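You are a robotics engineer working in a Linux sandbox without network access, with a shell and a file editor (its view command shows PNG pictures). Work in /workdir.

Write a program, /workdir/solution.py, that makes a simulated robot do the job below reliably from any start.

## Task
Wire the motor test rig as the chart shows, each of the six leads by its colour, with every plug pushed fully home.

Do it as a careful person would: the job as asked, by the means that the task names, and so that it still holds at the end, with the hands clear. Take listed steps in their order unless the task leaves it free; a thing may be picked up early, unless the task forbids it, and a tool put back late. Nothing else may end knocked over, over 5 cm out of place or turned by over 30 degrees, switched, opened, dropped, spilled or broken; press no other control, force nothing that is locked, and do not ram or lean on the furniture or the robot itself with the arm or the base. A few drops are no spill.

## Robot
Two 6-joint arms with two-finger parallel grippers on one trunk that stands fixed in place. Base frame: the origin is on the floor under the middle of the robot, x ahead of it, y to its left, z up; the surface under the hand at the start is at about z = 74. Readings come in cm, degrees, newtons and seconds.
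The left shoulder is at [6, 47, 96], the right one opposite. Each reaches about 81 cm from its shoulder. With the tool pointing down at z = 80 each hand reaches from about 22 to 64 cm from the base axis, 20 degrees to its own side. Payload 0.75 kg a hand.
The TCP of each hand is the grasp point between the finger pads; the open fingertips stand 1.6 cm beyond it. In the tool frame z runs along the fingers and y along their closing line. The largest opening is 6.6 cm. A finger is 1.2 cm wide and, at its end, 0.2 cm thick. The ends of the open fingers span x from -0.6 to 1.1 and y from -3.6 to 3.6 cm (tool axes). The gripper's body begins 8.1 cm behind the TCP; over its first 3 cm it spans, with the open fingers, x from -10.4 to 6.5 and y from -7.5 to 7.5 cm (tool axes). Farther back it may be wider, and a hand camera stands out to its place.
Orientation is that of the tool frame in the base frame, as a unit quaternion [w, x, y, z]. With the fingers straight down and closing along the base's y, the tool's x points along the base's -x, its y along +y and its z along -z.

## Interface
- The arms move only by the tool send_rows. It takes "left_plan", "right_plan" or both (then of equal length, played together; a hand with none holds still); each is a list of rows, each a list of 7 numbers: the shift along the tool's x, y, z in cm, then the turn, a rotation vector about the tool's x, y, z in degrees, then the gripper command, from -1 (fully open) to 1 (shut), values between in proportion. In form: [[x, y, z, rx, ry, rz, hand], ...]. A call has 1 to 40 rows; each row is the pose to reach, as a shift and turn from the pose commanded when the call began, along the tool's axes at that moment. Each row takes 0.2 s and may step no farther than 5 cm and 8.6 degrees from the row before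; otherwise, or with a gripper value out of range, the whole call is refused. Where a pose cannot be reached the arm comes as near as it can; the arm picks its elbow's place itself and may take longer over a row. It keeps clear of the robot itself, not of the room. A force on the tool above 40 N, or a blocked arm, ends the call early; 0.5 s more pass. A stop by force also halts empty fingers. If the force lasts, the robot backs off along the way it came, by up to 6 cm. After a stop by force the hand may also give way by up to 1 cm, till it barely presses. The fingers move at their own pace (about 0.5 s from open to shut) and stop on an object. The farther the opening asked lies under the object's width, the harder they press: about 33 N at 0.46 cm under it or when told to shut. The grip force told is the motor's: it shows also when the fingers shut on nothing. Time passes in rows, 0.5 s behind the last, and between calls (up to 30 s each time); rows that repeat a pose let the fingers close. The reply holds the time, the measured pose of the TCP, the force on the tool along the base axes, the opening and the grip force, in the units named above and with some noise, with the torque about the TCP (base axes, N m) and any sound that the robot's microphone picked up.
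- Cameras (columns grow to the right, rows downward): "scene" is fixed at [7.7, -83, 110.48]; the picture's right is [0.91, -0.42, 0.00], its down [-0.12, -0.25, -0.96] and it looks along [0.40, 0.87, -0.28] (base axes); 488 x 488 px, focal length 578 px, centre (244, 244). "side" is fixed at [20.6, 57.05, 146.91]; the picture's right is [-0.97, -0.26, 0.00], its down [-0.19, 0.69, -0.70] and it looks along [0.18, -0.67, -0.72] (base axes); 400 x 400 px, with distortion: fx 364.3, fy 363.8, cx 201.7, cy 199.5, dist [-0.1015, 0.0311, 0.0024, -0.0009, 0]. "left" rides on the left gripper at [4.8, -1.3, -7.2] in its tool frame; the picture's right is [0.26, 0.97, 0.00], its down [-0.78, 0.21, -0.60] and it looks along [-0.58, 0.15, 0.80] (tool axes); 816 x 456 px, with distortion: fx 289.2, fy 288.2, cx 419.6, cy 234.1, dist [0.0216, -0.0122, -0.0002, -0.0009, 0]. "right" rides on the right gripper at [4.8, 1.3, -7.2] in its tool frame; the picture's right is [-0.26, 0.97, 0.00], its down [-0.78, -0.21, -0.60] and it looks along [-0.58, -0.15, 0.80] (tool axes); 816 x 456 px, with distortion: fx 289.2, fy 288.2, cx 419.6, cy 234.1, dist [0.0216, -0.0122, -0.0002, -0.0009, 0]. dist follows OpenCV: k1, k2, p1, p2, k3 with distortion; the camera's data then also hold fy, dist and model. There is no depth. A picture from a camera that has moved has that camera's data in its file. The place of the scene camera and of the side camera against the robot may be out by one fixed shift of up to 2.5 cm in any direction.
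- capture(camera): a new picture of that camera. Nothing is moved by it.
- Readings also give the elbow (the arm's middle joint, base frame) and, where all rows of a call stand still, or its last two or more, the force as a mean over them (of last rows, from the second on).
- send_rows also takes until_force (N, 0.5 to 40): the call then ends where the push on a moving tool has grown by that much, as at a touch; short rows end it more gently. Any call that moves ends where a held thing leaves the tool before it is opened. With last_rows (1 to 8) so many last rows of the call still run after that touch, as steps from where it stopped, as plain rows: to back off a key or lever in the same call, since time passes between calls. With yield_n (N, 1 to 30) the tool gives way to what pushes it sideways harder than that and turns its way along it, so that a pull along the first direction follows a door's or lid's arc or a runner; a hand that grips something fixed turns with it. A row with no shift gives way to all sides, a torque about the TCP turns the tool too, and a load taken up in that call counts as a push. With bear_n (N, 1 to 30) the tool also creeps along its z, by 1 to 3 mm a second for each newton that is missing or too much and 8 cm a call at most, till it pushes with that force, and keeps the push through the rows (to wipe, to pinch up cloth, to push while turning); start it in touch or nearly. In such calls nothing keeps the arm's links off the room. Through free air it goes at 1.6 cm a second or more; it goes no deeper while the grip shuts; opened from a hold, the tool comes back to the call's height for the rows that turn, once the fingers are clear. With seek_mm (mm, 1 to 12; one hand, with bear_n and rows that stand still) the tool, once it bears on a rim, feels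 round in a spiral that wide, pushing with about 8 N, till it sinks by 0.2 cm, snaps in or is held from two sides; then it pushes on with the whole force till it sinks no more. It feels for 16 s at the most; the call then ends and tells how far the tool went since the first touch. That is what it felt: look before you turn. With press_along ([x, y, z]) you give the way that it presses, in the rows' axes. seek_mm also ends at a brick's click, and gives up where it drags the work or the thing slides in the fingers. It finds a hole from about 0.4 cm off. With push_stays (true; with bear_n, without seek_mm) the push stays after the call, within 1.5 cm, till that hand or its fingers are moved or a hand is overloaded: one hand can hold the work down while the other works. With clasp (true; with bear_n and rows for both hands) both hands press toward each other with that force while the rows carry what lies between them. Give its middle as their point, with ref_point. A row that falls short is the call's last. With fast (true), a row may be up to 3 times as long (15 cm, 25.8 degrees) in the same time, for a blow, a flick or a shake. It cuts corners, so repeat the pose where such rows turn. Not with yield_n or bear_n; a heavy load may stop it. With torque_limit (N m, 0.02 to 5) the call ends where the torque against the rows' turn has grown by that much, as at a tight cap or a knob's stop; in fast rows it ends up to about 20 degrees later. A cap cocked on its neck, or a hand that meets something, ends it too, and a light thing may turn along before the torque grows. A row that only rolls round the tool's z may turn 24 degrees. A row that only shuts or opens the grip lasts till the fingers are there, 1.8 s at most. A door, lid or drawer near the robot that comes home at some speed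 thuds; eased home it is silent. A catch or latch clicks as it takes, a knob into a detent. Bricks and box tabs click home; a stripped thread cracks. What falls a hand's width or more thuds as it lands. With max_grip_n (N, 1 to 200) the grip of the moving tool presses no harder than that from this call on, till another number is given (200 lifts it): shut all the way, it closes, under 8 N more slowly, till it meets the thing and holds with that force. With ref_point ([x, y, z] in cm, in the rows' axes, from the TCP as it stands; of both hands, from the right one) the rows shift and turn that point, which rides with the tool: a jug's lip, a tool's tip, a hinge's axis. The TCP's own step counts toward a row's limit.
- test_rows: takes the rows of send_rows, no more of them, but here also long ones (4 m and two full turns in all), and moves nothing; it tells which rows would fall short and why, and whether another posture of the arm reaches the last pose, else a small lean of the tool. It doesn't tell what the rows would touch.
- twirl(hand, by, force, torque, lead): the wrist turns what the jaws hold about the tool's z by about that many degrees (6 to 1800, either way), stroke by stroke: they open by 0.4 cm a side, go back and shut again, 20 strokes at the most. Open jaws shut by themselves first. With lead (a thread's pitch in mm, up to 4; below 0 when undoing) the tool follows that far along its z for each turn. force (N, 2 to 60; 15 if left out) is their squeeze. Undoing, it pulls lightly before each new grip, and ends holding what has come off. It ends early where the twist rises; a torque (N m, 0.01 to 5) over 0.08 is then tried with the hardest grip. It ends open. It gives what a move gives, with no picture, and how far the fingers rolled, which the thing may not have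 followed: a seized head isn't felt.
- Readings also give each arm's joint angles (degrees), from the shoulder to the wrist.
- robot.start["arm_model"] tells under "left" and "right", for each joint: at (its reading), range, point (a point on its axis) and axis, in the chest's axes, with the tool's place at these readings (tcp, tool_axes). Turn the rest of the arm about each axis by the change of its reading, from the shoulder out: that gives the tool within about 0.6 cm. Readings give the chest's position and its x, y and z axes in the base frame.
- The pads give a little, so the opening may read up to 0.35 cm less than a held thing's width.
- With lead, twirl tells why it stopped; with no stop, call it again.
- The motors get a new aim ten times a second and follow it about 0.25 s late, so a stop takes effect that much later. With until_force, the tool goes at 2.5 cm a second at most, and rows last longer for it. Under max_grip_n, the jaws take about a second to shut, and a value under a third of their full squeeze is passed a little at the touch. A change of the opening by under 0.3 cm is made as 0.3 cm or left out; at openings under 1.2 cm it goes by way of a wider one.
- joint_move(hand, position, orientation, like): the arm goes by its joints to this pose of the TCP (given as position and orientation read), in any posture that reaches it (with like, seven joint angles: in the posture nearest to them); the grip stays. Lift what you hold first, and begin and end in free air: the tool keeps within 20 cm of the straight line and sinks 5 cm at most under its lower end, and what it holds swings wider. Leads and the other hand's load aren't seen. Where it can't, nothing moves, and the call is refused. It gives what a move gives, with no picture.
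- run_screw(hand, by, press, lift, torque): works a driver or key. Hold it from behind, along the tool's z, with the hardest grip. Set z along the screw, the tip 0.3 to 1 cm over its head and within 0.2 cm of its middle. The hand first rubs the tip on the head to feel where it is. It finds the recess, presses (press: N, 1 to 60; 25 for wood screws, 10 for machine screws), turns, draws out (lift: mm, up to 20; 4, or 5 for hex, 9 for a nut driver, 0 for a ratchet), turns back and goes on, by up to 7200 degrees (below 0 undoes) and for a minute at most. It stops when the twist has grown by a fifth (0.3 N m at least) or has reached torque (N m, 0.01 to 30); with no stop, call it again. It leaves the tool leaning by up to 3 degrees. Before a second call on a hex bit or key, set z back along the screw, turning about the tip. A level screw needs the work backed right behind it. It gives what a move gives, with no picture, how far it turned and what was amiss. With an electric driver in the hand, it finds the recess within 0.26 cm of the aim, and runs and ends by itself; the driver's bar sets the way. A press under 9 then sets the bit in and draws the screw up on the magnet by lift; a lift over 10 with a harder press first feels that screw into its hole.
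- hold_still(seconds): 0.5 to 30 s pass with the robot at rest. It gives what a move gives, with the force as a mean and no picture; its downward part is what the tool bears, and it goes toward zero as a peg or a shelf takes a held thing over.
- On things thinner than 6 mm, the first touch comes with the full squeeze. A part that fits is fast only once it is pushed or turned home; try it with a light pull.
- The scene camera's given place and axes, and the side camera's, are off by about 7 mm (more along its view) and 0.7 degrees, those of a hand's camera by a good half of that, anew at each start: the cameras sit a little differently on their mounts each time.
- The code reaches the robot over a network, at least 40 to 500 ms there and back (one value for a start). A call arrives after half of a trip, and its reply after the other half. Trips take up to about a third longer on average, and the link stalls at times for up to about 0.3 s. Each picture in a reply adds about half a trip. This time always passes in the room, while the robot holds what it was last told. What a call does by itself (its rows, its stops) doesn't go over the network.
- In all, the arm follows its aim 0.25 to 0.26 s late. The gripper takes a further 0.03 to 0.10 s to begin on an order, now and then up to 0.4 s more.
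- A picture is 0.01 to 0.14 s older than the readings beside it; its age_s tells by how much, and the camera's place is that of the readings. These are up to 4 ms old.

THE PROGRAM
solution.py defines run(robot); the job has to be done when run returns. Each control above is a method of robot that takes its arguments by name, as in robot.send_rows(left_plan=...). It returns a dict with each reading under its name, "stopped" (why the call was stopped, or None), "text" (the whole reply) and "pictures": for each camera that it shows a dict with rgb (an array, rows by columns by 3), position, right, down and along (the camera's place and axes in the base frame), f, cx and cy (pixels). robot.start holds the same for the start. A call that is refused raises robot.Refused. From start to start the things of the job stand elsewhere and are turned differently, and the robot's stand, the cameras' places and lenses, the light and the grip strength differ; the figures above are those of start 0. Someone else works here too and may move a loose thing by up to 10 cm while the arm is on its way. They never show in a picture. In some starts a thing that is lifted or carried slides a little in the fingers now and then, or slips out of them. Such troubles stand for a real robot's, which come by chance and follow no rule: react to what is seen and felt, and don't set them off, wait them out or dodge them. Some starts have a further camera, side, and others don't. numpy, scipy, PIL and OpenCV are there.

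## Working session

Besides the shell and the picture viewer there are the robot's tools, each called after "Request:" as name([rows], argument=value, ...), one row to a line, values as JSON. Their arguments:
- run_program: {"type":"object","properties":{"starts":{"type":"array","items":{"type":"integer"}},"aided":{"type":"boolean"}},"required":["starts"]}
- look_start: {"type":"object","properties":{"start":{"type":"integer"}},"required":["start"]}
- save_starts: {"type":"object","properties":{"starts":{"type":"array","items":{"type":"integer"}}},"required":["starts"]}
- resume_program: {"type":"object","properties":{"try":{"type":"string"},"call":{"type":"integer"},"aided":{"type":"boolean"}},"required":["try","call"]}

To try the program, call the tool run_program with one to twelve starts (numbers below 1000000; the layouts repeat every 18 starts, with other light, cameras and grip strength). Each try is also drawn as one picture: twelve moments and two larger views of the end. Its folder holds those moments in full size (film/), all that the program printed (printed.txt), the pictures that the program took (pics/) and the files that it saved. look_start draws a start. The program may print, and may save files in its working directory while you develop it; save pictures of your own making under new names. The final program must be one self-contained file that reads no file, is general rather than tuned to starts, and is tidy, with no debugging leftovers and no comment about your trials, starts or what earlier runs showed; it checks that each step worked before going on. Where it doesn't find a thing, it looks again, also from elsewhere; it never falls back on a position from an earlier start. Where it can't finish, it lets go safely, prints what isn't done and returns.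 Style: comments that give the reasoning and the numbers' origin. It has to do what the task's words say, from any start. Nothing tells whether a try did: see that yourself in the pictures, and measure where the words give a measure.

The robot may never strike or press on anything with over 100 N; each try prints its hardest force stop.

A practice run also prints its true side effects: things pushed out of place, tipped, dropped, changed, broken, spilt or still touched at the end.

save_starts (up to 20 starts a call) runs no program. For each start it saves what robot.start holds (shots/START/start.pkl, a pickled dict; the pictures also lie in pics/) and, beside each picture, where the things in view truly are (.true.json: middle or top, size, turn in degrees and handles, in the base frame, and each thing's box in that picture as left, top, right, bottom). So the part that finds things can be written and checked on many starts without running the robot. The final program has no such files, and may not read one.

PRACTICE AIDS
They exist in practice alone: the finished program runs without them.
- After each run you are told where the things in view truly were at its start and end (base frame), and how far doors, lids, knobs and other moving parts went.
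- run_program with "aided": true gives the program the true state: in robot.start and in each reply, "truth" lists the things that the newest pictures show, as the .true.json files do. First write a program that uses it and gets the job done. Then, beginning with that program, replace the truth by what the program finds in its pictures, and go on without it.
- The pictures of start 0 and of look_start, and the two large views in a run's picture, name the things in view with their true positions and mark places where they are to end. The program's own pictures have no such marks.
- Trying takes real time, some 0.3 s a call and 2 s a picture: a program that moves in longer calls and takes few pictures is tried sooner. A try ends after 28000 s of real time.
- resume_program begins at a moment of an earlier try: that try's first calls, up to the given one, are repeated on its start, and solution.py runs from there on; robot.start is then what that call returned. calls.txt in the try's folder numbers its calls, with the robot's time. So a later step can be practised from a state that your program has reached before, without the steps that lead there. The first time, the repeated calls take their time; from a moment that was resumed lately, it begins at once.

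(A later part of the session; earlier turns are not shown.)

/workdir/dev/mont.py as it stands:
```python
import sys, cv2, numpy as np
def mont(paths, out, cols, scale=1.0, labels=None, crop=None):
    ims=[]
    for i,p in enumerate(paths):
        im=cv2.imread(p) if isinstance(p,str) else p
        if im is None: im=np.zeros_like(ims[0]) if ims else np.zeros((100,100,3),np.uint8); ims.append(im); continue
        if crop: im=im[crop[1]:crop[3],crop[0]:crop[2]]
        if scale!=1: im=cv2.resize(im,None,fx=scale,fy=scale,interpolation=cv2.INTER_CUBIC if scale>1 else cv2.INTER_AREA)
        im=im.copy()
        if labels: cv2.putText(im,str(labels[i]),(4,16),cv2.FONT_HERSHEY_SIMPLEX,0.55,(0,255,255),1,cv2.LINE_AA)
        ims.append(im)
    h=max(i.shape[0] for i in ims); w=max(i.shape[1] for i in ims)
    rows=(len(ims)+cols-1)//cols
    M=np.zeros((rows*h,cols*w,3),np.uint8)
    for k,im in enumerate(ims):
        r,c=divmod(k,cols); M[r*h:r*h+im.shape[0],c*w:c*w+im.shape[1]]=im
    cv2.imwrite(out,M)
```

```bash
cd /workdir; sed -n 900,1350p solution.py
```

```text
        return frames[:seen]

    def pieces(self, lead):
        """Level frames along a lead's cable, about a centimetre apart, wherever it lies straight and by itself."""
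        def shape(x, y):
            return (np.abs(x) < 1.5) * (1.0 * (np.abs(y) < 0.15) - 0.5 * (np.abs(np.abs(y) - 0.7) < 0.25))

        headings = np.arange(-82.5, 90, 15)
        scores = np.array([cv2.filter2D(self.colour[lead], -1, turned_template(shape, (2, 2), heading),
                                        borderType=cv2.BORDER_CONSTANT) for heading in headings])
        while scores.max() > 0.5:
            turn, *cell = np.unravel_index(scores.argmax(), scores.shape)
            yield flat_pose(self.points[tuple(cell)], headings[turn])
            scores[:, norm(self.points - self.points[tuple(cell)], axis=2) < 1] = 0

    def plugs(self, lead, most=2):
        """The fits of the loose plugs of a lead, best first.

        The map tells where the colour has a plug's shape. A place counts if half of a plug's outline is
        then found in the pictures, and it is beyond doubt from about two thirds.
        """
        def shape(x, y):
            body = (np.abs(x) < BODY / 2) & (np.abs(y) < lead.body[0])
            tail = (x <= -BODY / 2) & (x > -BODY / 2 - 2) & (np.abs(y) < 0.3)
            rim = (np.abs(x) < BODY / 2 + 0.3) & (np.abs(y) < lead.body[0] + 0.3) | (x < 0) & (np.abs(y) < 0.6)
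            around = (x > -BODY / 2 - 2) & (x < BODY / 2 + 1.2) & (np.abs(y) < lead.body[0] + 0.9) & ~rim
            return body * (0.3 + np.abs(y) / lead.body[0]) + 0.6 * tail - 0.4 * around

        headings = np.arange(0, 360, 15)
        scores = np.array([cv2.filter2D(self.colour[lead], -1, turned_template(shape, (3.6, 3.6), heading),
                                        borderType=cv2.BORDER_CONSTANT) for heading in headings])
        found = []
        for _ in range(most + 2):
            turn, *cell = np.unravel_index(scores.argmax(), scores.shape)
            if scores.max() < 0.3:
                break
            middle = self.points[tuple(cell)] - [0, 0, 0.1]
            fit = self.fit_plug(lead, middle, headings[turn])
            if fit.share > 0.5 and all(norm(middle_of(fit.frame) - middle_of(other.frame)) > 1.1 for other in found):
                found.append(fit)
            if sum(fit.share > 0.68 for fit in found) >= most:
                break
            scores[:, norm(self.points - middle, axis=2) < 1.5] = 0
        return sorted(found, key=lambda fit: -fit.share)[:most]

    def fit_plug(self, lead, middle, heading):
        """Tries a plug pointing either way and lying flat, askew or on its side."""
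        views = [view for view in self.views if view.shows(middle + [(0.8, 0, 0), (-0.8, 0, 0)], 0.4).all()]
        views = sorted(views, key=lambda view: norm(view.camera[:3, 3] - middle))
        views = [view for view in views if view.arm is views[0].arm][:3]
        if not views:
            return Fit(np.eye(4), 0.0, 0)
        reach = 0.4 * views[0].focal[0] / norm(views[0].camera[:3, 3] - middle)
        solids, fits = lead.solids(), []
        for roll in (0, 30, -30, 60, -60, 90) if len(lead.tip) == 3 else (0, 45):
            rest = lead.body[0] * abs(np.sin(np.radians(roll))) + lead.body[1] * np.cos(np.radians(roll))
            place = [*middle[:2], self.level + min(rest, 0.9)]
            for turn in (0, 180):
                guess = pose(place, rot([0, 0, heading + turn]) @ rot([roll, 0, 0]))
                fit = fit_model(views, solids, guess @ pose([BODY / 2, 0, 0]), [0.6, 0.6, 0.2, 8, 4, 12],
                                (max(reach, 6), max(0.6 * reach, 4), 3, 2, 2))
                # Tip and strain relief look much alike; it is the cable that tells which end is the back.
                fits.append(fit._replace(share=fit.share - 0.15 * (len(self.trace(lead, fit.frame, 5)) < 4)))
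            if max(fit.share for fit in fits) > 0.62:
                break
        best = max(fits, key=lambda fit: fit.share * min(1, fit.count / 40))
        return best._replace(frame=uprighted(best.frame, lead))


def roll_of(plug):
    return np.degrees(np.arctan2(plug[2, 1], plug[2, 2]))


def dip_of(plug):
    """How far a plug points downward; a bend in its cable may hold it tilted by 20 degrees."""
    return np.degrees(np.arcsin(-plug[2, 0]))


def on_its_side(plug, lead):
    """Whether an oblong plug is rolled so far that it would tip on to its narrow side."""
    return len(lead.tip) == 3 and abs(roll_of(plug)) > 50


def uprighted(plug, lead):
    """Of the frames that show the same shape, the one that is rolled least."""
    period = 180 if len(lead.tip) == 3 else 90
    return plug @ pose(rotation=rot([-period * np.round(roll_of(plug) / period), 0, 0]))


def middle_of(plug):
    return apply(plug, [-BODY / 2, 0, 0])


# ------------------------------------------------------------------ planning
# Ways are compared by a cost whose weights only rank the choices: a cable across the fingertips makes about 30,
# an extra move of a plug 8, and five degrees away from the handiest posture 1.

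# The gripper's body with the camera, from the robot's description.
PALM = box((-10.4, 7.0), (-7.5, 7.5), (-12, -8.1), look=None)
# The pads are 1.5 cm long where they meet a plug; this is their extent with a millimetre to spare.
PAD = (-0.85, 0.85)
# How far the jaws may be turned against a plug, which gains reach.
SKEWS = (0, 12, -12, 24, -24)
# So many square cm of other leads at the fingertips are taken for noise; a cable across them makes 0.7 or more.
SAFE = 0.12
# Held farther back than this, on 5 cm of cable, a plug dangles too freely to be laid down at a chosen place.
DANGLING = BODY + RELIEF + 5
# Fingertips this far above the table pass over a cable, and still hold a plug well enough to move it aside.
SKIM = 0.55


class Socket(NamedTuple):
    lead: Lead
    unit: str

    def frame(self, units):
        """Where the plug's frame lies once it is home."""
        if self.unit == "driver":
            return units[self.unit] @ pose([0, self.lead.port, SOCKET_HEIGHT])
        return units[self.unit] @ pose([-0.045 if UNITS[self.unit] is MOTOR else 0, 0, SOCKET_HEIGHT])


SOCKETS = [Socket(lead, name) for lead in LEADS for name in ("driver", lead.device)]


@functools.cache
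def fingertips(pitch):
    """The tool in a level frame that lies between the pads, at the height of their lowest corner."""
    axes = tool_pose((0, 0, 0), 0, pitch)[:3, :3]
    lowest = min((axes @ [x, 0, 1.67])[2] for x in (-0.14, 0.86))
    return pose([-(axes @ [0.35, 0, 1.2])[0], 0, -lowest], axes)


def hold(pitch, back=1.45, skew=0.0):
    """The tool in a plug's frame, with the fingertips 4 mm below its axis and that far behind its front."""
    return flat_pose([-back, 0, -0.4], skew) @ fingertips(pitch)


def width_at(lead, skew):
    """Half the opening that a plug takes up between pads 1.5 cm long that are turned against it."""
    return lead.body[0] / np.cos(np.radians(skew)) + 0.75 * np.tan(np.radians(abs(skew)))


def raised(frame, by):
    return pose([0, 0, by]) @ frame


def lookout(tool):
    """Behind and above a pose at a socket and tipped down, so that a held plug is seen against the table."""
    return pose(tool[:3, 3] + [-10, 0, 2.5], tool[:3, :3] @ rot([0, 15, 0]))


def within_reach(arm, tool, care=1.0):
    """Whether the arm gets there short of being straight, and clear of the wrist's singular posture.

    Plans are made with full care, which leaves room for things to turn out a little differently.
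    """
    joints, spare = arm.inverse(tool), care * np.array([12, 4, 4, 12, 12, 12])  # the wrist's readings may be far off
    return (arm.slack(tool) > 1.8 * care and joints[4] > 16 * care and abs(joints[3]) < 110
            and (joints > arm.limits[:, 0] + spare).all() and (joints < arm.limits[:, 1] - spare).all())


def clear_of_rig(tool, row, gap):
    """Whether the hand stays before the units or above them, and short of the chart behind them."""
    edge = np.linspace(FINGER_EDGES[0, 0], FINGER_EDGES[0, 1], 8)
    finger = np.vstack([edge, FINGER[0].points, FINGER[2].points]) + [0, gap / 2, 0]
    depth, _, height = apply(inv(row) @ tool, np.vstack([PALM.points, finger, finger * [1, -1, 1]])).T
    # The casings are up to 7.4 cm high; set back by a centimetre, knobs and flags reach 10.5 cm.
    return bool(((depth < -0.15) | (height > 7.8) & (depth < 0.9) | (height > 11.5) & (depth < 8.5)).all())


def touches(tool, gap, points, margin):
    local = apply(inv(tool), points)
    mirrored = np.c_[local[:, 0], np.abs(local[:, 1]) - gap / 2, local[:, 2]]
    return PALM.holds(local, margin).any() or any(part.holds(mirrored, margin).any() for part in FINGER)


class Grasp(NamedTuple):
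    """A place at which to take a loose plug, by its body or by the cable behind it."""
    lead: Lead
    plug: np.ndarray
    back: float       # how far behind the plug's front
    skew: float       # how far the jaws are turned against the plug, which they square up as they shut
    site: np.ndarray  # the frame of the fingertips there
    opening: float
    risk: float       # how many square cm of cable are in the way of the fingertips
    draw: float       # how far it is drawn back along the table before it is lifted
    skims: bool = False  # whether the fingertips take only the upper half of the body

    @property
    def by_body(self):
        return self.back < BODY

    @property
    def drawn(self):
        """The shift that takes it out backwards from under what lies across it."""
        return pose([0, 0, 0.2] - self.draw * (self.site[:3, :3] @ rot([0, 0, -self.skew]))[:, 0])

    @property
    def cost(self):
        """Best is a clear and square hold round the middle of the body, with a wide opening."""
        if self.by_body:
            spare_lost = width_at(self.lead, self.skew) + 0.5 - self.opening / 2
            return 40 * self.risk + 4 * abs(self.back - 1.45) + abs(self.skew) / 5 + 10 * spare_lost + 5 * self.skims
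        return 40 * self.risk + 1 + self.back


class Way(NamedTuple):
    """Takes a plug to a socket or to a spot on the table; with neither, it is only drawn back."""
    cost: float
    grasp: Grasp
    arm: Arm
    pitch: float
    socket: Socket = None
    spot: np.ndarray = None


class Bench:
    """What is known of the rig and the leads, and what can be done with them."""

    def __init__(self, arms, units):
        self.arms, self.units, self.row = arms, units, units["driver"]
        self.table = self.row[2, 3] - 0.05  # the casings' rounded feet make the fit end this much too high
        self.loose, self.plugged, self.map = {}, set(), None
        self.failed_grasps, self.chance = [], np.random.default_rng(0)
        self.setbacks = Counter()  # how many attempts on each lead have failed in a row
        self.moves = Counter()     # how often each lead has been moved aside since a plug of it went in
        self.dips = Counter()      # how far the plug of a lead that was last seen from close by points downward

    def open_sockets(self, lead):
        return [socket for socket in SOCKETS if socket.lead is lead and socket not in self.plugged]

    def plugged_parts(self, but=None):
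        return [part for socket in SOCKETS if socket in self.plugged and socket != but
                for part in placed(socket.lead.solids(), socket.frame(self.units))]

    def map_table(self, views):
        """Makes the map anew, leaving out what the units' tabs and the plugs in their sockets hide."""
        tabs = [part for name, frame in self.units.items() for part in placed(UNITS[name][1:2], frame)]
        self.map = TableMap(views, raised(self.row, -0.05), tabs + self.plugged_parts())

    def doubt(self, lead):
        """A random extra cost that grows with the failures, so that the next attempt is a different one."""
        return 3 * self.chance.random() * (self.setbacks[lead] + 0.5 * self.moves[lead])

    def overhung(self, place, half_width, length=4.0):
        """Whether a plug in its socket, or the first length of its cable, hangs over a place on the table."""
        offsets = [apply(inv(socket.frame(self.units)), place) for socket in self.plugged]
        return any(depth > -BODY - RELIEF - length and abs(along) < half_width + 0.3 for depth, along, _ in offsets)

    def risk(self, lead, site, half_opening):
        """How many square cm of other leads lie under or between the fingertips; they count double where they hang."""
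        outer = half_opening + 0.35  # a fingertip is 2 mm thick
        if self.overhung(site[:3, 3], outer):
            return np.inf  # pressing down there would lever a plug out of its socket
        area = self.map.covered(site, PAD, (-outer, outer), [other for other in LEADS if other is not lead])
        return area * (2 if self.overhung(site[:3, 3], 6, 7.5) else 1)

    def grasps(self, lead, plug):
        """The places at which a plug could be taken: round its body, and all along the cable behind it."""
        middle, others = middle_of(plug), [other for other in LEADS if other is not lead]
        # Level whatever the plug's roll, as the jaws square it up, and 2 mm above the table.
        level = flat_pose([*middle[:2], max(self.table + 0.2, middle[2] - 0.6)], heading_of(plug))
        places = [(back, skew, level @ flat_pose([BODY / 2 - back, 0, 0], skew), width_at(lead, skew), spare)
                  for back in (1.45, 1.0, 2.0) for skew in SKEWS for spare in (0.5, 0.3)]
        # The cable is only 4 mm thick, so for it the fingertips go down on to the table.
        cable = [raised(frame, self.table - frame[2, 3]) for frame in self.map.trace(lead, plug)]
        places += [(BODY + RELIEF / 2 + k * STRIDE, 0, site, 0.4 if k < 2 else 0.2, 0.45)
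                   for k, site in enumerate(cable) if k]
        under_sockets = apply(inv(self.row), plug[:3, 3])[0] > -BODY - RELIEF - lead.tip[0]
        for back, skew, site, half, spare in places:
            risk = self.risk(lead, site, half + spare)
            risk += sum(self.map.covered(site, PAD, sorted(side * (half + np.array([0.5, spare + 0.35]))), [lead])
                        for side in (1, -1))
            # Another lead on both sides means that it runs across; lifting the plug there would lift that too.
            crossed = min(self.map.covered(level, (BODY / 2 - back, BODY / 2 + lead.tip[0] + 0.4), sides, others)
                          for sides in ((0.9, 1.5), (-1.5, -0.9))) > 0.1
            draw = min(back, BODY + RELIEF) + lead.tip[0] + 0.5 if crossed or under_sockets and back > BODY else 0
            grasps = [Grasp(lead, plug, back, skew, site, 2 * (half + spare), risk, draw)]
            if back < BODY and not self.overhung(site[:3, 3], 6, 7.5):
                # Only a cable that runs over the plug, or over another cable, lies high enough to be caught.
                on_top = self.map.covered(site, PAD, (0.3 - lead.body[0], lead.body[0] - 0.3), others)
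                high_site = raised(site, SKIM - 0.2)
                grasps.append(grasps[0]._replace(site=high_site, risk=0.15 * risk + 2 * on_top, skims=True))
            yield from (self.discounted(grasp) for grasp in grasps if grasp.risk < 1.5)

    def discounted(self, grasp):
        """The grasp with its risk raised for each time that much the same one has failed."""
        failures = sum(abs(failed.back - grasp.back) < 0.3 and failed.skims == grasp.skims
                       and norm((failed.plug - grasp.plug)[:3, 3]) < 1 for failed in self.failed_grasps)
        return grasp._replace(risk=grasp.risk + 0.3 * failures)

    def can_reach(self, arm, tool, gap):
        """Whether the hand gets to a pose from 8 cm above, clear of the units and of the plugs in them."""
        taken = np.array([apply(socket.frame(self.units), [-back, 0, 0]) for socket in self.plugged
                          for back in (0.7, 2, 3.3)]).reshape(-1, 3)
        return (within_reach(arm, tool) and within_reach(arm, raised(tool, 8)) and clear_of_rig(tool, self.row, gap)
                and not touches(tool, gap, taken, 0.8))

    def can_take(self, grasp, arm, pitch):
        tool = grasp.site @ fingertips(pitch)
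        return self.can_reach(arm, tool, grasp.opening) and within_reach(arm, grasp.drawn @ tool, care=0.7)

    def rolled(self, way, site, plug):
        """The site rolled with a plug as far as there is room; level jaws would lock on the body's diagonal."""
        for roll in roll_of(plug) * np.array([0.9, 0.75, 0.6, 0.45]):
            axis = raised(site, middle_of(plug)[2] - site[2, 3]) @ pose(rotation=rot([roll, 0, 0]))
            # The lower fingertip may go down as far as the table.
            room = axis[2, 3] - self.table - (way.grasp.opening / 2 + 0.2) * abs(axis[2, 1])
            leaning = axis @ pose([0, 0, -min(0.4, room / axis[2, 2])])
            tool = leaning @ fingertips(way.pitch)
            if self.can_reach(way.arm, tool, way.grasp.opening) and apply(tool, PALM.points)[:, 2].min() > self.table:
                return leaning
        return site

    def takers(self, grasp):
        """The (arm, pitch) with which a grasp can be made, the handiest first."""
        pitches = (20, 10, 30, 0, 40) if grasp.by_body else (10, 0, 20, 30, 40)
        return [(arm, pitch) for pitch in pitches for arm in self.arms if self.can_take(grasp, arm, pitch)]

    def givers(self, socket, back=1.45):
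        """The (cost, arm, pitch) with which to take a plug so that it can enter a socket.

        A nearly straight arm is hard to aim. For a plug that lies tilted, the hand is tilted with it.
        """
        home = socket.frame(self.units)
        tools = [(arm, pitch, home @ hold(pitch, back)) for arm in self.arms for pitch in range(10, 50, 5)]
        return [(abs(pitch - 30) / 5 + max(0, 8 - arm.slack(tool)), arm, pitch - self.dips[socket.lead])
                for arm, pitch, tool in tools if within_reach(arm, tool) and within_reach(arm, lookout(tool))
                and clear_of_rig(home @ hold(pitch, back - 0.2), self.row, 2.7)]

    def direct(self, grasps, socket):
        """The best way for a plug straight to a socket, or None."""
        grasps = [grasp for grasp in grasps
                  if grasp.by_body and not grasp.skims and not on_its_side(grasp.plug, grasp.lead)]
        givers = {back: self.givers(socket, back) for back in {grasp.back for grasp in grasps}}
        # A cable caught beside the plug would be carried on to the rig, so here the risk counts double.
        ways = [Way(cost + grasp.cost + 40 * grasp.risk + self.doubt(socket.lead), grasp, arm, pitch, socket)
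                for grasp in grasps for cost, arm, pitch in givers[grasp.back]]
        return next((way for way in sorted(ways, key=lambda way: way.cost) if self.can_take(*way[1:4])), None)

    def spots(self, plug, socket):
        """Places on the table from which a plug could go straight to a socket, as (cost, frame), the best first."""
        lead, givers, goal = socket.lead, self.givers(socket)[::-2], socket.frame(self.units)[:3, 3]
        anchors = [other.frame(self.units) for other in self.plugged if other.lead is lead]
        far_end = (anchors + [other for other in self.loose[lead] if other is not plug] + [plug])[0]
        far_along = apply(inv(self.row), far_end[:3, 3])[1]

        def prospect(frame):
            """What the grasp would cost that takes the plug on from there, 25 at most."""
            best = 25
            for skew in SKEWS:
                site = frame @ flat_pose([-1.45, 0, -0.4], skew)
                reached = (self.can_reach(arm, site @ fingertips(pitch), 3.3) for _, arm, pitch in givers)
                if abs(skew) / 5 < best and any(reached):
                    best = min(best, abs(skew) / 5 + 40 * self.risk(lead, site, width_at(lead, skew) + 0.4))
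            return best

        spots = []
        for depth, along in itertools.product(np.arange(-6, -20, -1.5), np.arange(-42, 42.1, 1.0)):
            # Let go, a plug splays out about half as much again as the line from the bottom of its cable's loop,
            # which lies some 27 cm before the row.
            heading = 1.45 * np.degrees(np.arctan2((along - far_along) / 2, depth + 27))
            spot = self.row @ flat_pose([depth, along, lead.body[1]], np.clip(heading, -90, 90))
            # The cable is 37 cm long between its plugs and needs some of that for its bends.
            taut = any(norm((spot - anchor)[:3] @ [-BODY - RELIEF, 0, 0, 1]) > 33.3 for anchor in anchors)
            if taut or norm(spot[:3, 3] - goal) > 24 or prospect(spot) == 25:
                continue
            cost = norm(spot[:3, 3] - plug[:3, 3]) + 0.25 * norm(spot[:3, 3] - goal) + self.doubt(lead)
            cost += 5 * self.map.covered(spot, (-BODY - 1, 1), (-1.5, 1.5), unseen=0.15)
            cost += self.map.covered(spot, (-BODY - 3, 2.5), (-3, 3), unseen=0.15)
            # It may spring back or aside by most of a centimetre, and turn by 12 degrees.
            cost += 0.5 * sum(prospect(spot @ flat_pose([back, side, 0], turn))
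                              for back, side, turn in ((0, 0.7, 12), (0, -0.7, -12), (-0.8, 0.4, -8), (-0.8, -0.4, 8)))
            spots.append((cost, spot))
        return sorted(spots, key=lambda pair: pair[0])

    def staging(self, grasps, socket):
        """The best way for a plug to a spot from which it can go on to the socket, or None."""
        grasps = sorted((grasp for grasp in grasps if grasp.back < DANGLING), key=lambda grasp: grasp.cost)
        spots = grasps and self.spots(grasps[0].plug, socket)
        # The more often it has been moved to no avail, the more readily a cramped grasp is risked instead.
        ways = (Way(8 + 5 * self.moves[socket.lead] + cost / 5 + grasp.cost, grasp, arm, pitch, spot=spot)
                for grasp in grasps for (cost, spot), (arm, pitch) in itertools.product(spots, self.takers(grasp))
                if self.can_reach(arm, spot @ hold(pitch, grasp.back), grasp.opening))
        return next(ways, None)

    def tug(self, grasps):
        """The best way to draw a plug out into the open by its cable, or None; 7 cm are twice its length."""
        grasps = [grasp._replace(draw=7, opening=grasp.opening + 0.3) for grasp in grasps if not grasp.by_body]
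        ways = [Way(30 + 40 * grasp.risk + grasp.back / 4 + self.doubt(grasp.lead), grasp, *taker)
                for grasp in grasps for taker in self.takers(grasp)[:1]]
        return min(ways, key=lambda way: way.cost, default=None)

    def haul(self, lead, near=None):
        """The best way to fetch out a plug that is hidden or out of reach, by any piece of its cable, or None."""
        anchors = [socket.frame(self.units)[:3, 3] for socket in self.plugged if socket.lead is lead]
        ways = []
        for site in self.map.pieces(lead):
            site = raised(site, self.table - site[2, 3])
            place = site[:3, 3]
            if near is not None and norm(place - near) > 3:
                continue
            # Swung round towards straight before its plugged end, the cable cannot become any tauter.
            spans = [norm(place - anchor) for anchor in anchors]
            goal = anchors[0] - min(spans[0], 16) * self.row[:3, 0] if anchors else place - 10 * self.row[:3, 0]
            back = (place - goal)[:2]
            skew = heading_of(site) - np.degrees(np.arctan2(back[1], back[0]))
            grasp = Grasp(lead, site, DANGLING, skew, site, 1.6, self.risk(lead, site, 0.8), min(8, norm(back)))
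            grasp = self.discounted(grasp)
            # Within 12 cm of its socket, a pull on the cable would go straight to the plug.
            if min(spans, default=12) >= 12 and grasp.draw > 4 and grasp.risk < 1:
                cost = 40 + 40 * grasp.risk - apply(inv(self.row), place)[0] - grasp.draw + self.doubt(lead)
                ways += [Way(cost, grasp, *taker) for taker in self.takers(grasp)[:1]]
        return min(ways, key=lambda way: way.cost, default=None)

    def pairs(self, lead):
        """A lead's loose plugs with their sockets: the left one goes left, so the cable does not cross itself."""
        ahead = self.row[:3, 0] + sum(plug[:3, 0] for plug in self.loose[lead])
        plugs = sorted(self.loose[lead], key=lambda plug: np.cross(ahead, middle_of(plug))[2])
        sockets = sorted(self.open_sockets(lead), key=lambda socket: socket.frame(self.units)[1, 3])
        if len(plugs) == 1:
            sockets.sort(key=lambda socket: norm((socket.frame(self.units) - plugs[0])[:3, 3]))
        return zip(plugs, sockets)

    def next_way(self, lead):
        """What to do next with a lead, or None: a plug goes straight into its socket if that is safe."""
        choices = [(list(self.grasps(lead, plug)), socket) for plug, socket in self.pairs(lead)]
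        ways = [self.direct(grasps, socket) for grasps, socket in choices]
        if any(way and way.grasp.risk < SAFE for way in ways):
            ways = [way for way in ways if way and way.grasp.risk < SAFE]
        else:
            ways += [way for grasps, socket in choices for way in (self.staging(grasps, socket), self.tug(grasps))]
        # Moving one plug tends to push the other one forward, so the one nearer the rig goes first.
        return min(filter(None, ways), key=lambda way: way.cost - 0.6 * apply(inv(self.row), way.grasp.plug[:3, 3])[0],
                   default=None)


# ------------------------------------------------------------------ the job

# A plug that is fully home is measured within 0.7 mm of its socket's face. A cable that brushes it can make it
# creep out by a millimetre or two, though it stays behind its catch.
SNUG, LOOSE = 0.08, 0.2
# The opening reads 0 with nothing between the pads, and 0.6 mm or more with a cable.
EMPTY = 0.03
# The wider a lead's span, the later its turn: its cable then comes to lie on other cables and not on loose plugs.
ORDER = sorted(LEADS, key=lambda lead: abs(ROW[lead.device] - lead.port))


def squared(held):
    """A plug's pose in the tool's frame once the jaws have centred it and set two faces against the pads."""
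```

```bash
cd /workdir; sed -n 1350,1800p solution.py
```

```text
    """A plug's pose in the tool's frame once the jaws have centred it and set two faces against the pads."""
    ahead = unit(held[:3, 0] * [1, 0, 1])
    across = np.array([0, np.sign(held[1, 1]), 0])
    return pose(middle_of(held) * [1, 0, 1], np.c_[ahead, across, np.cross(ahead, across)]) @ pose([BODY / 2, 0, 0])


def shifted(plug, by, dip=0.0, roll=0.0):
    """A plug moved along its own axes and turned about its middle."""
    return plug @ pose(np.subtract(by, [BODY / 2, 0, 0]), rot([0, dip, 0]) @ rot([roll, 0, 0])) @ pose([BODY / 2, 0, 0])


class Job:
    """Carries out what the bench plans, and checks each step before the next."""

    def __init__(self, robot):
        self.link = Link(robot)
        self.arms = [Arm("left", self.link), Arm("right", self.link)]
        self.working = self.bench = None

    # ---- getting about

    def use(self, arm):
        """The arms share the middle of the table, so only one is out at a time."""
        if self.working not in (None, arm):
            self.travel(self.working, parked(self.working), gap=6.6)
        self.working = arm

    def travel(self, arm, target, gap=None, height=8.0):
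        """Goes up, across and down, above the plugs that are in their sockets."""
        def above(tool):
            return raised(tool, max(0, self.bench.table + height - tool[2, 3]))

        if above(arm.tool)[2, 3] > arm.tool[2, 3] + 1 and not arm.move(above(arm.tool)):
            return False
        if arm.astray:
            arm.restate()
        return arm.move(*arm.swing(arm.tool, above(target)), target, gap=gap)

    def descend(self, arm, site, pitch, opening, height=1.4):
        """Lowers the fingertips on to a site, after lining up at a height above it; tells whether they got there."""
        downward = pose(rotation=rot([0, 90, 0]))
        rail = Rail(arm, site @ pose([0, 0, height]) @ downward, inv(fingertips(pitch)) @ downward)
        arm.grip = 1 - opening / 3.3
        # Stopping half a centimetre short means that a finger has landed on something.
        return rail.line_up((0, 0), 0.1) and rail.press(height) and rail.tip[0] > height - 0.5

    # ---- looking

    def survey(self):
        """Calibrates both arms and finds the rig and the plugs; tells whether that worked."""
        right = self.arms[1]
        right.move(parked(right))  # out of the way of the left hand, which looks first
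        views = []
        for shift in ((0, 0, 0), (-3, 3, 2), (-1, -3, 4)):
            fresh = [look_round(arm, shift) for arm in self.arms]
            views += sum(fresh, [])
            mounted = [calibrate_mount(arm, own[:4]) for arm, own in zip(self.arms, fresh)]
            # Well calibrated rays meet within about a third of a pixel.
            units = all(mounted) and calibrate_joints(self.arms, views) < 0.7 and find_rig(views)
            if units:
                self.bench = Bench(self.arms, units)
                self.bench.map_table(views)
                self.bench.loose = {lead: [fit.frame for fit in self.bench.map.plugs(lead)] for lead in LEADS}
                return True
        return False

    def look_down(self, place):
        """A picture from above a place on the table or, where the arms are too short for that, from behind it."""
        # Any farther forward, the gripper's body would come near the chart.
        x, y = np.clip(place[0], 26, self.bench.row[0, 3] - 6), np.clip(place[1], -70, 70)
        # From 13 cm up, each centimetre back takes three degrees of pitch to keep the place in the middle.
        targets = [tool_pose([x - back, y, self.bench.table + 13], 0, 3 * back - 12) for back in range(14)]
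        options = [(back + 4 * (arm is not self.working), arm, target)
                   for arm in self.arms for back, target in enumerate(targets)]
        _, arm, target = min(options, key=lambda option: option[0] + 100 * max(0, 3 - option[1].slack(option[2])))
        self.use(arm)
        self.travel(arm, target, gap=6.6)
        return arm.look()

    def refind(self, lead):
        """Looks for a lead's loose plugs, first where they last lay and then ever farther from there."""
        bench, missing = self.bench, len(self.bench.open_sockets(lead))
        places = [middle_of(plug) for plug in bench.loose[lead]] or [apply(bench.row, [-12, 2.5 * lead.port, 0])]
        last = np.mean(places, axis=0)
        if norm(places[0] - last) < 5:
            places = [last]
        sweep = [apply(bench.row, [depth, along, 0]) for along in range(-40, 41, 10) for depth in (-7, -15, -23)]
        sweep = sorted(sweep, key=lambda place: norm(place - last))
        views, found = {}, []
        for place in places + sweep:
            views[self.look_down(place)] = place
            if len(views) >= len(places):
                bench.map_table(list(views)[-4:])
                found = [fit.frame for fit in bench.map.plugs(lead, missing)]
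                if len(found) == missing or found and len(views) >= len(places) + 2:
                    break

        # What lies in the way is judged from nearly straight above, where height does not shift it sideways.
        def off_aim(view, plug):
            return np.abs((views[view] - middle_of(plug))[:2] / [6, 3.2]).max()

        for plug in found:
            if all(off_aim(view, plug) > 1 for view in views):
                views[self.look_down(middle_of(plug))] = middle_of(plug)
        if found:
            bench.map_table(list(dict.fromkeys(min(views, key=lambda view: off_aim(view, plug)) for plug in found)))
        bench.loose[lead] = found

    def close_look(self, arm, grasp):
        """The plug as seen from just above it, or None; it may have been moved meanwhile, or lie tilted."""
        view, fits = arm.look(), []
        for x, z in itertools.product((0, -0.5, 0.5), (0, 0.4)):
            # Tilted or rolled, a plug rests on an end or an edge, with its middle higher.
            guesses = [raised(shifted(grasp.plug, [x, 0, 0], dip, roll), z + abs(dip) / 45 + abs(roll) / 120)
                       for dip in (0, -12, 15) for roll in (0, -22, 22, -45, 45)]
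            fits += [fit_model([view], grasp.lead.solids(), guess, [0.4, 0.4, 0.2, 5, 5, 6], (14, 9, 5, 3, 2))
                     for guess in guesses]
            best = max(fits, key=lambda fit: fit.share - (abs(dip_of(fit.frame)) + abs(roll_of(fit.frame))) / 200)
            if best.share > 0.55:
                break
        return best.frame if best.share > 0.5 else None

    def in_hand(self, views, lead, held):
        """The plug's pose in the tool's frame as some pictures show it, or None."""
        views, prior, reaches = [view.from_tool() for view in views], squared(held), (10, 6, 4, 2, 2)
        best = fit_model(views, lead.solids(), prior, [0.15, 0.05, 0.15, 1, 4, 1], reaches)
        if best.share < 0.63:
            # It may have slid or swung between the pads. To be believed, another pose has to fit clearly better,
            # and not merely by hiding much of the outline behind the fingers.
            guesses = [shifted(prior, [x, 0, z], dip)
                       for x in (-0.6, 0, 0.6) for z in (-0.5, 0, 0.3) for dip in (-20, 0, 20)]
            fits = [fit_model(views, lead.solids(), guess, [0.3, 0.05, 0.3, 1, 10, 1], reaches) for guess in guesses]
            better = [fit for fit in fits if fit.share > best.share + 0.1 and fit.count > 0.65 * best.count]
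            best = max([best] + better, key=lambda fit: fit.share)
        return best.frame if best.share > 0.4 else None

    def fit_socket(self, socket, views, plug_at):
        """The socket as some pictures show it, in each of which its own plug lies at plug_at(view).

        Taken from the posture in which the socket is entered, the arm's errors cancel.
        """
        frame = self.bench.units[socket.unit]
        parts = UNITS[socket.unit] + placed(self.bench.plugged_parts(socket), inv(frame))
        hidden = {view: placed(socket.lead.solids(), inv(frame) @ plug_at(view)) for view in views}
        sigma = [0.2, 0.2, 0.15, 0.4, 0.4, 0.5]  # what the calibration leaves of the arm's errors
        fit = fit_model(views, lambda view: parts + hidden[view], frame, sigma, (8, 5, 3, 2, 2))
        return socket.frame({socket.unit: fit.frame})

    def seat_of(self, socket, view):
        """The socket as seen, and how far its plug stands out of it; that is infinite if there is none."""
        lead, expected = socket.lead, socket.frame(self.bench.units)
        home = self.fit_socket(socket, [view], lambda view: expected)
        body, _, *tail = lead.solids()
        parts = [body, *tail] + placed(self.bench.plugged_parts(socket), inv(home))
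        # In its socket a plug can only slide along it, and turn if its tip is round.
        sigma = [0.3, 0.06, 0.06, 3 if len(lead.tip) == 3 else 20, 3, 3]
        fits = [fit_model([view], parts, home @ pose([-out, 0, 0]), sigma, (6, 4, 3, 2))
                for out in np.arange(0, lead.tip[0], 0.3)]
        best = max(fits, key=lambda fit: fit.share)
        # A plug shows on half of its outline or more, and an empty socket matches up to a sixth of it.
        return home, -between(home, best.frame)[0] if best.share > 0.35 else np.inf

    def stand_out(self, socket):
        """How far a plug stands out of its socket; it takes two looks to call the socket empty.

        Seen from above and along the row, a plug shows against the table and not against the casing.
        """
        home = socket.frame(self.bench.units)
        arms = sorted(self.arms, key=lambda arm: norm(arm.shoulder - home[:3, 3]))
        for turn in (70, 45):
            targets = [(arm, home @ flat_pose([-3, 0, 0], -turn * arm.side) @ tool_pose([-7.4, 0, 6.5], 0, pitch))
                       for pitch in (0, 10, 20, 30) for arm in arms]
            arm, target = next((pair for pair in targets if within_reach(*pair)), targets[0])
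            self.use(arm)
            self.travel(arm, target, gap=6.6)
            _, out = self.seat_of(socket, arm.look())
            if out < np.inf:
                break
        return out

    # ---- handling

    def pick(self, way):
        """Takes a plug just off the table; gives the way as it was taken and the plug's pose in the tool's frame."""
        arm, bench, grasp, lead = way.arm, self.bench, way.grasp, way.grasp.lead
        self.use(arm)
        # The fingers hover 3.5 cm up, open far enough for the camera to see the plug between them.
        hover_gap = grasp.opening + 0.6 if grasp.by_body else 4
        if not self.travel(arm, raised(grasp.site, 3.5) @ fingertips(way.pitch), hover_gap):
            return way, None
        plug = self.close_look(arm, grasp) if grasp.back < DANGLING else grasp.plug
        if plug is None:
            return way, None
        site = pose((middle_of(plug) - middle_of(grasp.plug)) * [1, 1, 0]) @ grasp.site
        if grasp.by_body and abs(dip_of(plug)) > 6:
            site = raised(site, max(0, middle_of(plug)[2] - 0.7 - site[2, 3]))
        # The jaws square up a plug's heading but not its tilt, so a tilted one needs another pitch of the hand.
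        if abs(dip_of(plug) - bench.dips[lead]) > 6:
            bench.dips[lead] = round(dip_of(plug))
            if way.socket:
                way = bench.direct([grasp._replace(site=site)], way.socket)
                if way is None or way.arm is not arm or not arm.move(raised(site, 3.5) @ fingertips(way.pitch)):
                    return way, None
        if grasp.by_body and not grasp.skims and abs(roll_of(plug)) > 10 and not on_its_side(plug, lead):
            site = bench.rolled(way, site, plug)
        # The pads give by 0.5 to 1.1 mm on a plug, and by less if a cable is caught beside it.
        low, high = (2 * lead.body[0] - 0.3, 2 * lead.body[0] - 0.04) if grasp.by_body else (EMPTY, 0.75)
        if grasp.by_body and on_its_side(grasp.plug, lead):
            low = 2 * lead.body[1] - 0.3
        if grasp.by_body and way.socket is None and abs(roll_of(plug) - roll_of(site)) > 15:
            high = 2 * norm(lead.body)  # held across its corners, it can at least be moved aside
        if self.descend(arm, site, way.pitch, grasp.opening):
            arm.set_gap(0)
        if not low < arm.gap < high:
            self.let_go(arm, grasp.opening)
            return way, None
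        held = inv(arm.tool) @ plug
        if grasp.draw:
            arm.move(grasp.drawn @ arm.tool, stride=1.0, free=False)
        return way, held

    def let_go(self, arm, opening):
        """Opens no wider than needed, so as to spare the neighbours, and goes up and a little away from the rig."""
        arm.set_gap(opening)
        arm.move(pose([-0.4, 0, 3]) @ arm.tool)

    def lay_down(self, way, site):
        """Carries what is held to a place, with the fingertips a little higher than they were when taking it."""
        arm, hand = way.arm, fingertips(way.pitch)
        # A plug that dangles from its cable would fold under it, unless the hand draws back as it sinks.
        dangling = max(0, way.grasp.back - BODY - RELIEF)
        start = site @ pose([dangling, 0, 1.5 + 1.2 * dangling])
        if self.travel(arm, start @ hand, height=max(7, way.grasp.back + 1)) and arm.gap > EMPTY:
            arm.move(raised(site, 0.15) @ hand, stride=2.0, free=False)
        self.let_go(arm, way.grasp.opening + 0.3)

    def move_aside(self, way):
        """Lays the held plug on its spot, or lets go of one that was only to be drawn back."""
        if way.spot is None:
            self.let_go(way.arm, way.grasp.opening)
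            return
        site = way.spot @ pose([-way.grasp.back, 0, 0])
        self.lay_down(way, raised(site, way.grasp.site[2, 3] - site[2, 3]))
        plugs = self.bench.loose[way.grasp.lead]
        plugs[:] = [way.spot if plug is way.grasp.plug else plug for plug in plugs]

    def topple(self, lead, plug):
        """Tips a plug that stands on its narrow side over, by brushing across its top."""
        bench = self.bench
        # Back the way it came; nearly upright, that cannot be told.
        way = np.sign(roll_of(plug)) * (1 if abs(roll_of(plug)) < 75 else bench.chance.choice([1, -1]))
        # The fingertips pass above a plug that lies flat.
        site = flat_pose([*middle_of(plug)[:2], bench.table + 2 * lead.body[1] + 0.05], heading_of(plug))
        for pitch, arm in itertools.product((10, 20, 30, 40), self.arms):
            start, end = (site @ pose([0, side * way, 0]) for side in (-1.4, 1.8))
            if all(bench.can_reach(arm, frame @ fingertips(pitch), 0) for frame in (start, end)):
                self.use(arm)
                above = self.travel(arm, raised(start, 3) @ fingertips(pitch), gap=0)
                if above and self.descend(arm, start, pitch, 0, 0.8):
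                    arm.move(end @ fingertips(pitch), stride=0.5, free=False)
                return

    def sight(self, way, held):
        """Carries the held plug up to its socket and measures both; gives the rail between them, or None."""
        arm, socket, lead = way.arm, way.socket, way.socket.lead
        rail = Rail(arm, socket.frame(self.bench.units), held, lead.tip[0])
        # A plug that slides in the fingers or slips out of them stops the arm on the way.
        if not any(arm.gap > lead.body[0] and self.travel(arm, lookout(rail.tool(rail.length))) for _ in range(2)):
            return None
        # A dark plug shows best against the table and a light one against the casing. With the hand
        # a little to the camera's side, the socket shows between the fingers.
        views = [arm.look()]
        if not arm.move(rail.tool(-2.5, (-0.6 * arm.side, 0.8))):
            return None
        views.append(arm.look())
        rail.held = self.in_hand(views, lead, held)
        if rail.held is None:
            return None
        end = rail.tool(rail.length - 0.1)
        feasible = within_reach(arm, end, care=0.5) and clear_of_rig(end, self.bench.row, 2)
        if not (feasible and arm.move(rail.tool(-0.9))):
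            return None
        views.append(arm.look())
        in_tool = [view.from_tool() for view in views]
        fit = fit_model(in_tool, lead.solids(), rail.held, [0.1, 0.05, 0.1, 1, 3, 1], (4, 3, 2, 2))
        rail.held = fit.frame
        rail.home = self.fit_socket(socket, views[1:], lambda view: view.tool @ rail.held)
        return rail

    def insert(self, way, held):
        """Brings the held plug into its socket; tells whether it stays there."""
        # A socket's chamfer catches the tip from about 1.2 mm off, so further tries are spread by as much.
        # A push beside the socket swings the plug between the pads, so it is measured anew each time.
        for aside in ((0, 0), (0, 0.1), (0, -0.12), (0.15, 0.05), (-0.15, 0.05)):
            rail = self.sight(way, squared(held))
            if rail is None:
                return False
            # A plug that was not heard to snap in is tried with a light pull.
            if rail.line_up(aside, (0.2, 0.05, 0.05)) and rail.push_home() or not rail.withdraw():
                return True
            held = rail.held
        return False

    def plug_in(self, way, held):
        """Takes the held plug to its socket and lets go of it; tells whether it is in there."""
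        arm, bench, socket, lead = way.arm, self.bench, way.socket, way.socket.lead
        inserted = self.insert(way, held)
        if not inserted and arm.gap > EMPTY:
            arm.move(pose(-1.5 * bench.row[:3, 0]) @ arm.tool)
            self.lay_down(way, way.grasp.site)
            return False
        bench.loose[lead] = [plug for plug in bench.loose[lead] if plug is not way.grasp.plug]
        below = flat_pose([*arm.tool[:2, 3], bench.table], 0)
        self.let_go(arm, 2 * lead.body[0] + 0.9)
        # A plug that has slipped from the fingers either sticks in the socket or lies somewhere below the hand.
        out = 0 if inserted else self.stand_out(socket)
        if out == np.inf:
            bench.loose[lead].append(below)
            return False
        bench.plugged.add(socket)
        if out > SNUG:
            self.reseat(socket, out)
        return True

    def plan(self, lead):
        """The next way for a lead, after a look at what the first pictures have left out, or None."""
        bench = self.bench
        way = bench.next_way(lead)
        if bench.setbacks[lead] % 4 == 3:
            # A plug that is propped up on other cables is not where the map has it, so it is fetched down from there.
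            return self.plan_haul(lead) or way
        if way is None or way.grasp.risk > 0.5:
            # The fingers may have hidden the cable.
            places = [apply(plug, [-8, side, 0]) for plug in bench.loose[lead] for side in (4, -4)]
        elif way.spot is not None and norm(way.spot[:2, 3] - way.grasp.plug[:2, 3]) > 7:
            places = [middle_of(way.spot)]
        else:
            return way
        bench.map_table(bench.map.views + [self.look_down(place) for place in places])
        way = bench.next_way(lead)
        if way is None or way.grasp.risk > 0.5:
            way = min(filter(None, [way, self.plan_haul(lead)]), key=lambda way: way.cost, default=None)
        return way

    def plan_haul(self, lead):
        """Looks for a piece of a lead's cable that lies free, and then again from straight above it."""
        bench = self.bench
        low, high = sorted([lead.port, ROW[lead.device]])
        places = [apply(bench.row, [-12, along, 0]) for along in np.arange(low - 4, high + 9, 8)]
        bench.map_table(bench.map.views + [self.look_down(place) for place in places])
        way = bench.haul(lead)
        if way is None:
            return None
        bench.map_table([self.look_down(way.grasp.site[:3, 3])])
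        return bench.haul(lead, near=way.grasp.site[:3, 3])

    def wire(self, lead, patient):
        """Works on a lead until both its plugs are in, for at most eight attempts.

        While patient, it leaves a lead for later whose plugs are hidden or stand on their sides.
        """
        bench = self.bench
        for attempt in range(8):
            if not bench.open_sockets(lead):
                return
            self.refind(lead)
            tipped = [plug for plug in bench.loose[lead] if on_its_side(plug, lead)]
            # A lead that lies across its neighbour is twisted by it, and falls flat once that has been moved.
            if patient and (not bench.loose[lead] or tipped and attempt == 0):
                return
            way = self.plan(lead)
            if tipped and (way is None or way.socket is None) and attempt % 3 < 2:
                self.topple(lead, tipped[0])
                continue
            if way is None:
                return
            grasp = way.grasp
            way, held = self.pick(way)
            if held is None:
                bench.failed_grasps.append(grasp)
                bench.setbacks[lead] += 1
            elif way.socket is None:
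                self.move_aside(way)
                bench.setbacks[lead], bench.moves[lead] = 0, bench.moves[lead] + 1
            elif self.plug_in(way, held):
                bench.setbacks[lead] = bench.moves[lead] = bench.dips[lead] = 0
            else:
                bench.setbacks[lead] += 1

    def reseat(self, socket, out):
        """Takes hold of a plug that stands out of its socket and pushes it home; tells whether it came to the push."""
        lead, home, givers = socket.lead, socket.frame(self.bench.units), self.bench.givers(socket)
        if not givers:
            return False
        _, arm, pitch = min(givers, key=lambda giver: giver[0])
        opening, behind = 2 * lead.body[0] + 0.9, pose([-out, 0, 0])
        self.use(arm)
        if not self.travel(arm, raised(home, 3.5) @ behind @ hold(pitch), opening + 0.6):
            return False
        # Measured again from here, where the arm's errors are the same as in the grasp.
        home, _ = self.seat_of(socket, arm.look())
        reached = self.descend(arm, home @ behind @ pose([-1.45, 0, -0.4]), pitch, opening)
        if reached:
            arm.set_gap(0)
            # A plug that is still behind its catch has only friction to overcome, and will not snap.
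            rail = Rail(arm, home, inv(arm.tool) @ home @ behind, lead.tip[0])
            rail.push_home(FORCES if out > LOOSE else FORCES[:1])
        self.let_go(arm, opening)
        return reached

    def inspect(self):
        """How far each plug stands out of its socket; the work on one lead may have loosened another."""
        bench = self.bench
        sockets = sorted(SOCKETS, key=lambda socket: socket.frame(bench.units)[1, 3])
        outs = {socket: self.stand_out(socket) for socket in sockets}
        bench.plugged = {socket for socket in sockets if outs[socket] < np.inf}
        return outs

    def wire_all(self):
        """Works until a look at all sockets finds nothing to do; gives those whose plugs are not home."""
        for lead in ORDER:
            self.wire(lead, patient=True)
        pushes = Counter()
        for _ in range(5):
            for lead in ORDER:
                self.wire(lead, patient=False)
            outs = self.inspect()
            # Where a taut cable keeps drawing a plug back against its catch, more pushing gains nothing.
            amiss = [socket for socket, out in outs.items() if out > min(SNUG + 0.04 * pushes[socket], LOOSE)]
            if not amiss:
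                return []
            for socket in amiss:
                if socket in self.bench.plugged and self.reseat(socket, outs[socket]):
                    pushes[socket] += 1
        return [socket for socket, out in self.inspect().items() if out > LOOSE]


def run(robot):
    """Every attempt ends with the hand open and empty, so the arms can be parked however it has gone."""
    job = Job(robot)
    if not job.survey():
        print("Not done: the rig could not be made out, so no lead was touched.")
        return
    faults = job.wire_all()
    job.use(None)
    for socket in faults:
        print(f"Not done: the {socket.lead.name} lead is not fully home in the {socket.unit}.")
```

```bash
cd /workdir/dev; ls; cat pc.py; ls ../runs | tail -30; sed -n 275,345p ../runs/036_start13211/calls.txt | cut -c1-200
```

```text
__pycache__
an1.py
an2.py
an3.py
astdiff.py
base.py
bl1.py
blk.py
cache
cal0.pkl
cal1.py
cal2.py
cal9.pkl
cl.py
clean029.py
clean036.py
cr1.py
data.py
devtail.py
ex1.py
ex2.py
fe1.py
fe2.py
fe3.py
fing0.py
fing1.py
fing2.py
fing3.py
fitarm.py
fric1.py
hack_half.py
hack_restate.py
hv1.py
hv2.py
hv3.py
hv4.py
ih1.py
ih2.py
ins0.py
ins1.py
ins2.py
ins3.py
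jg1.py
jg2.py
kin0.py
kp0.py
la1.py
lg.py
lib.py
ly1.py
ly2.py
mk.py
mkclean.py
mont.py
nw1.py
ob0.py
ob1.py
odd.py
off.py
om0.py
pairs0.pkl
pairs9.pkl
pc.py
pf0.py
pf1.py
pf2.py
pf3.py
pl1.py
pl2.py
pl3.py
pl4.py
plug0.py
plug1.py
plug2.py
pv.py
rec.py
rg0.py
rig0.py
rig1.py
rig2.py
ro1.py
sfm.py
sh1.py
shapefit.py
src
src_old1
src_old2
src_old3
src_old4
src_run020
src_run021
src_run024
src_run026
src_run027
src_run028
src_run029
src_run036
st1.py
st2.py
sv0.py
sv1.py
sv2.py
t1.py
tl1.py
"""pc.py try out cols scale crop calls... : captures of a clean try by call number, turned upright"""
import sys,glob,cv2,numpy as np
from mont import mont
d='/workdir/runs/'+sys.argv[1]
caps=[int(l.split()[0]) for l in open(d+'/calls.txt') if l.split()[3]=='capture']
F=sorted(glob.glob(d+'/pics/*.png'),key=lambda f:int(f.split('/')[-1].split('_')[0]))[-len(caps):]
M=dict(zip(caps,F)); want=[int(a) for a in sys.argv[6:]]
crop=None if sys.argv[5]=='-' else [int(v) for v in sys.argv[5].split(',')]
mont([(255*(cv2.imread(M[c])[::-1,::-1]/255.)**0.65).astype(np.uint8) for c in want],f'/workdir/v/{sys.argv[2]}.png',int(sys.argv[3]),float(sys.argv[4]),labels=want,crop=crop)
029_start209
029_start210
029_start211
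030_start201
030_start211
030_start212
030_start213
030_start214
030_start215
030_start216
030_start217
030_start219
030_start237
031_start201
032_start201
033_start201
034_start201
035_start201
036_start13211
036_start13992
036_start162792
036_start17984
036_start225991
036_start371991
036_start5414
036_start573997
036_start721989
036_start7413
036_start921989
036_start94012
275 553.6 s send_rows
276 555.0 s send_rows
277 556.2 s send_rows
278 557.5 s send_rows
279 561.1 s send_rows
280 561.6 s capture
281 565.8 s send_rows
282 566.3 s capture
283 568.5 s send_rows
284 571.3 s send_rows
285 574.1 s send_rows
286 576.9 s send_rows
287 579.0 s send_rows
288 580.4 s send_rows
289 581.8 s send_rows
290 583.0 s send_rows
291 584.2 s send_rows
292 588.6 s send_rows
293 589.1 s capture
294 597.2 s send_rows
295 597.7 s capture
296 601.0 s send_rows
297 603.8 s send_rows
298 606.8 s send_rows
299 608.8 s send_rows
300 610.2 s send_rows
301 611.6 s send_rows
302 614.0 s send_rows
303 615.6 s send_rows
304 617.1 s send_rows
305 618.5 s send_rows
306 619.7 s send_rows
307 621.7 s send_rows
308 622.2 s capture
309 624.3 s send_rows
310 624.8 s capture
311 629.5 s send_rows
312 630.0 s capture
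313 633.5 s send_rows
314 635.5 s send_rows
315 637.3 s send_rows
316 638.7 s send_rows
317 640.0 s send_rows
318 641.2 s send_rows
319 645.2 s send_rows
320 645.7 s capture
321 650.5 s send_rows
322 651.0 s capture
323 654.2 s send_rows
324 657.0 s send_rows
325 659.1 s send_rows
326 660.5 s send_rows
327 661.9 s send_rows
328 663.1 s send_rows
329 664.3 s send_rows
330 668.4 s send_rows
331 668.9 s capture
332 673.5 s send_rows
333 674.0 s capture
334 677.3 s send_rows
335 680.1 s send_rows
336 682.1 s send_rows
337 683.5 s send_rows
338 685.0 s send_rows
339 686.2 s send_rows
340 687.5 s send_rows
341 691.5 s send_rows
342 692.0 s capture
343 694.6 s send_rows
344 695.2 s capture
345 697.2 s send_rows
```

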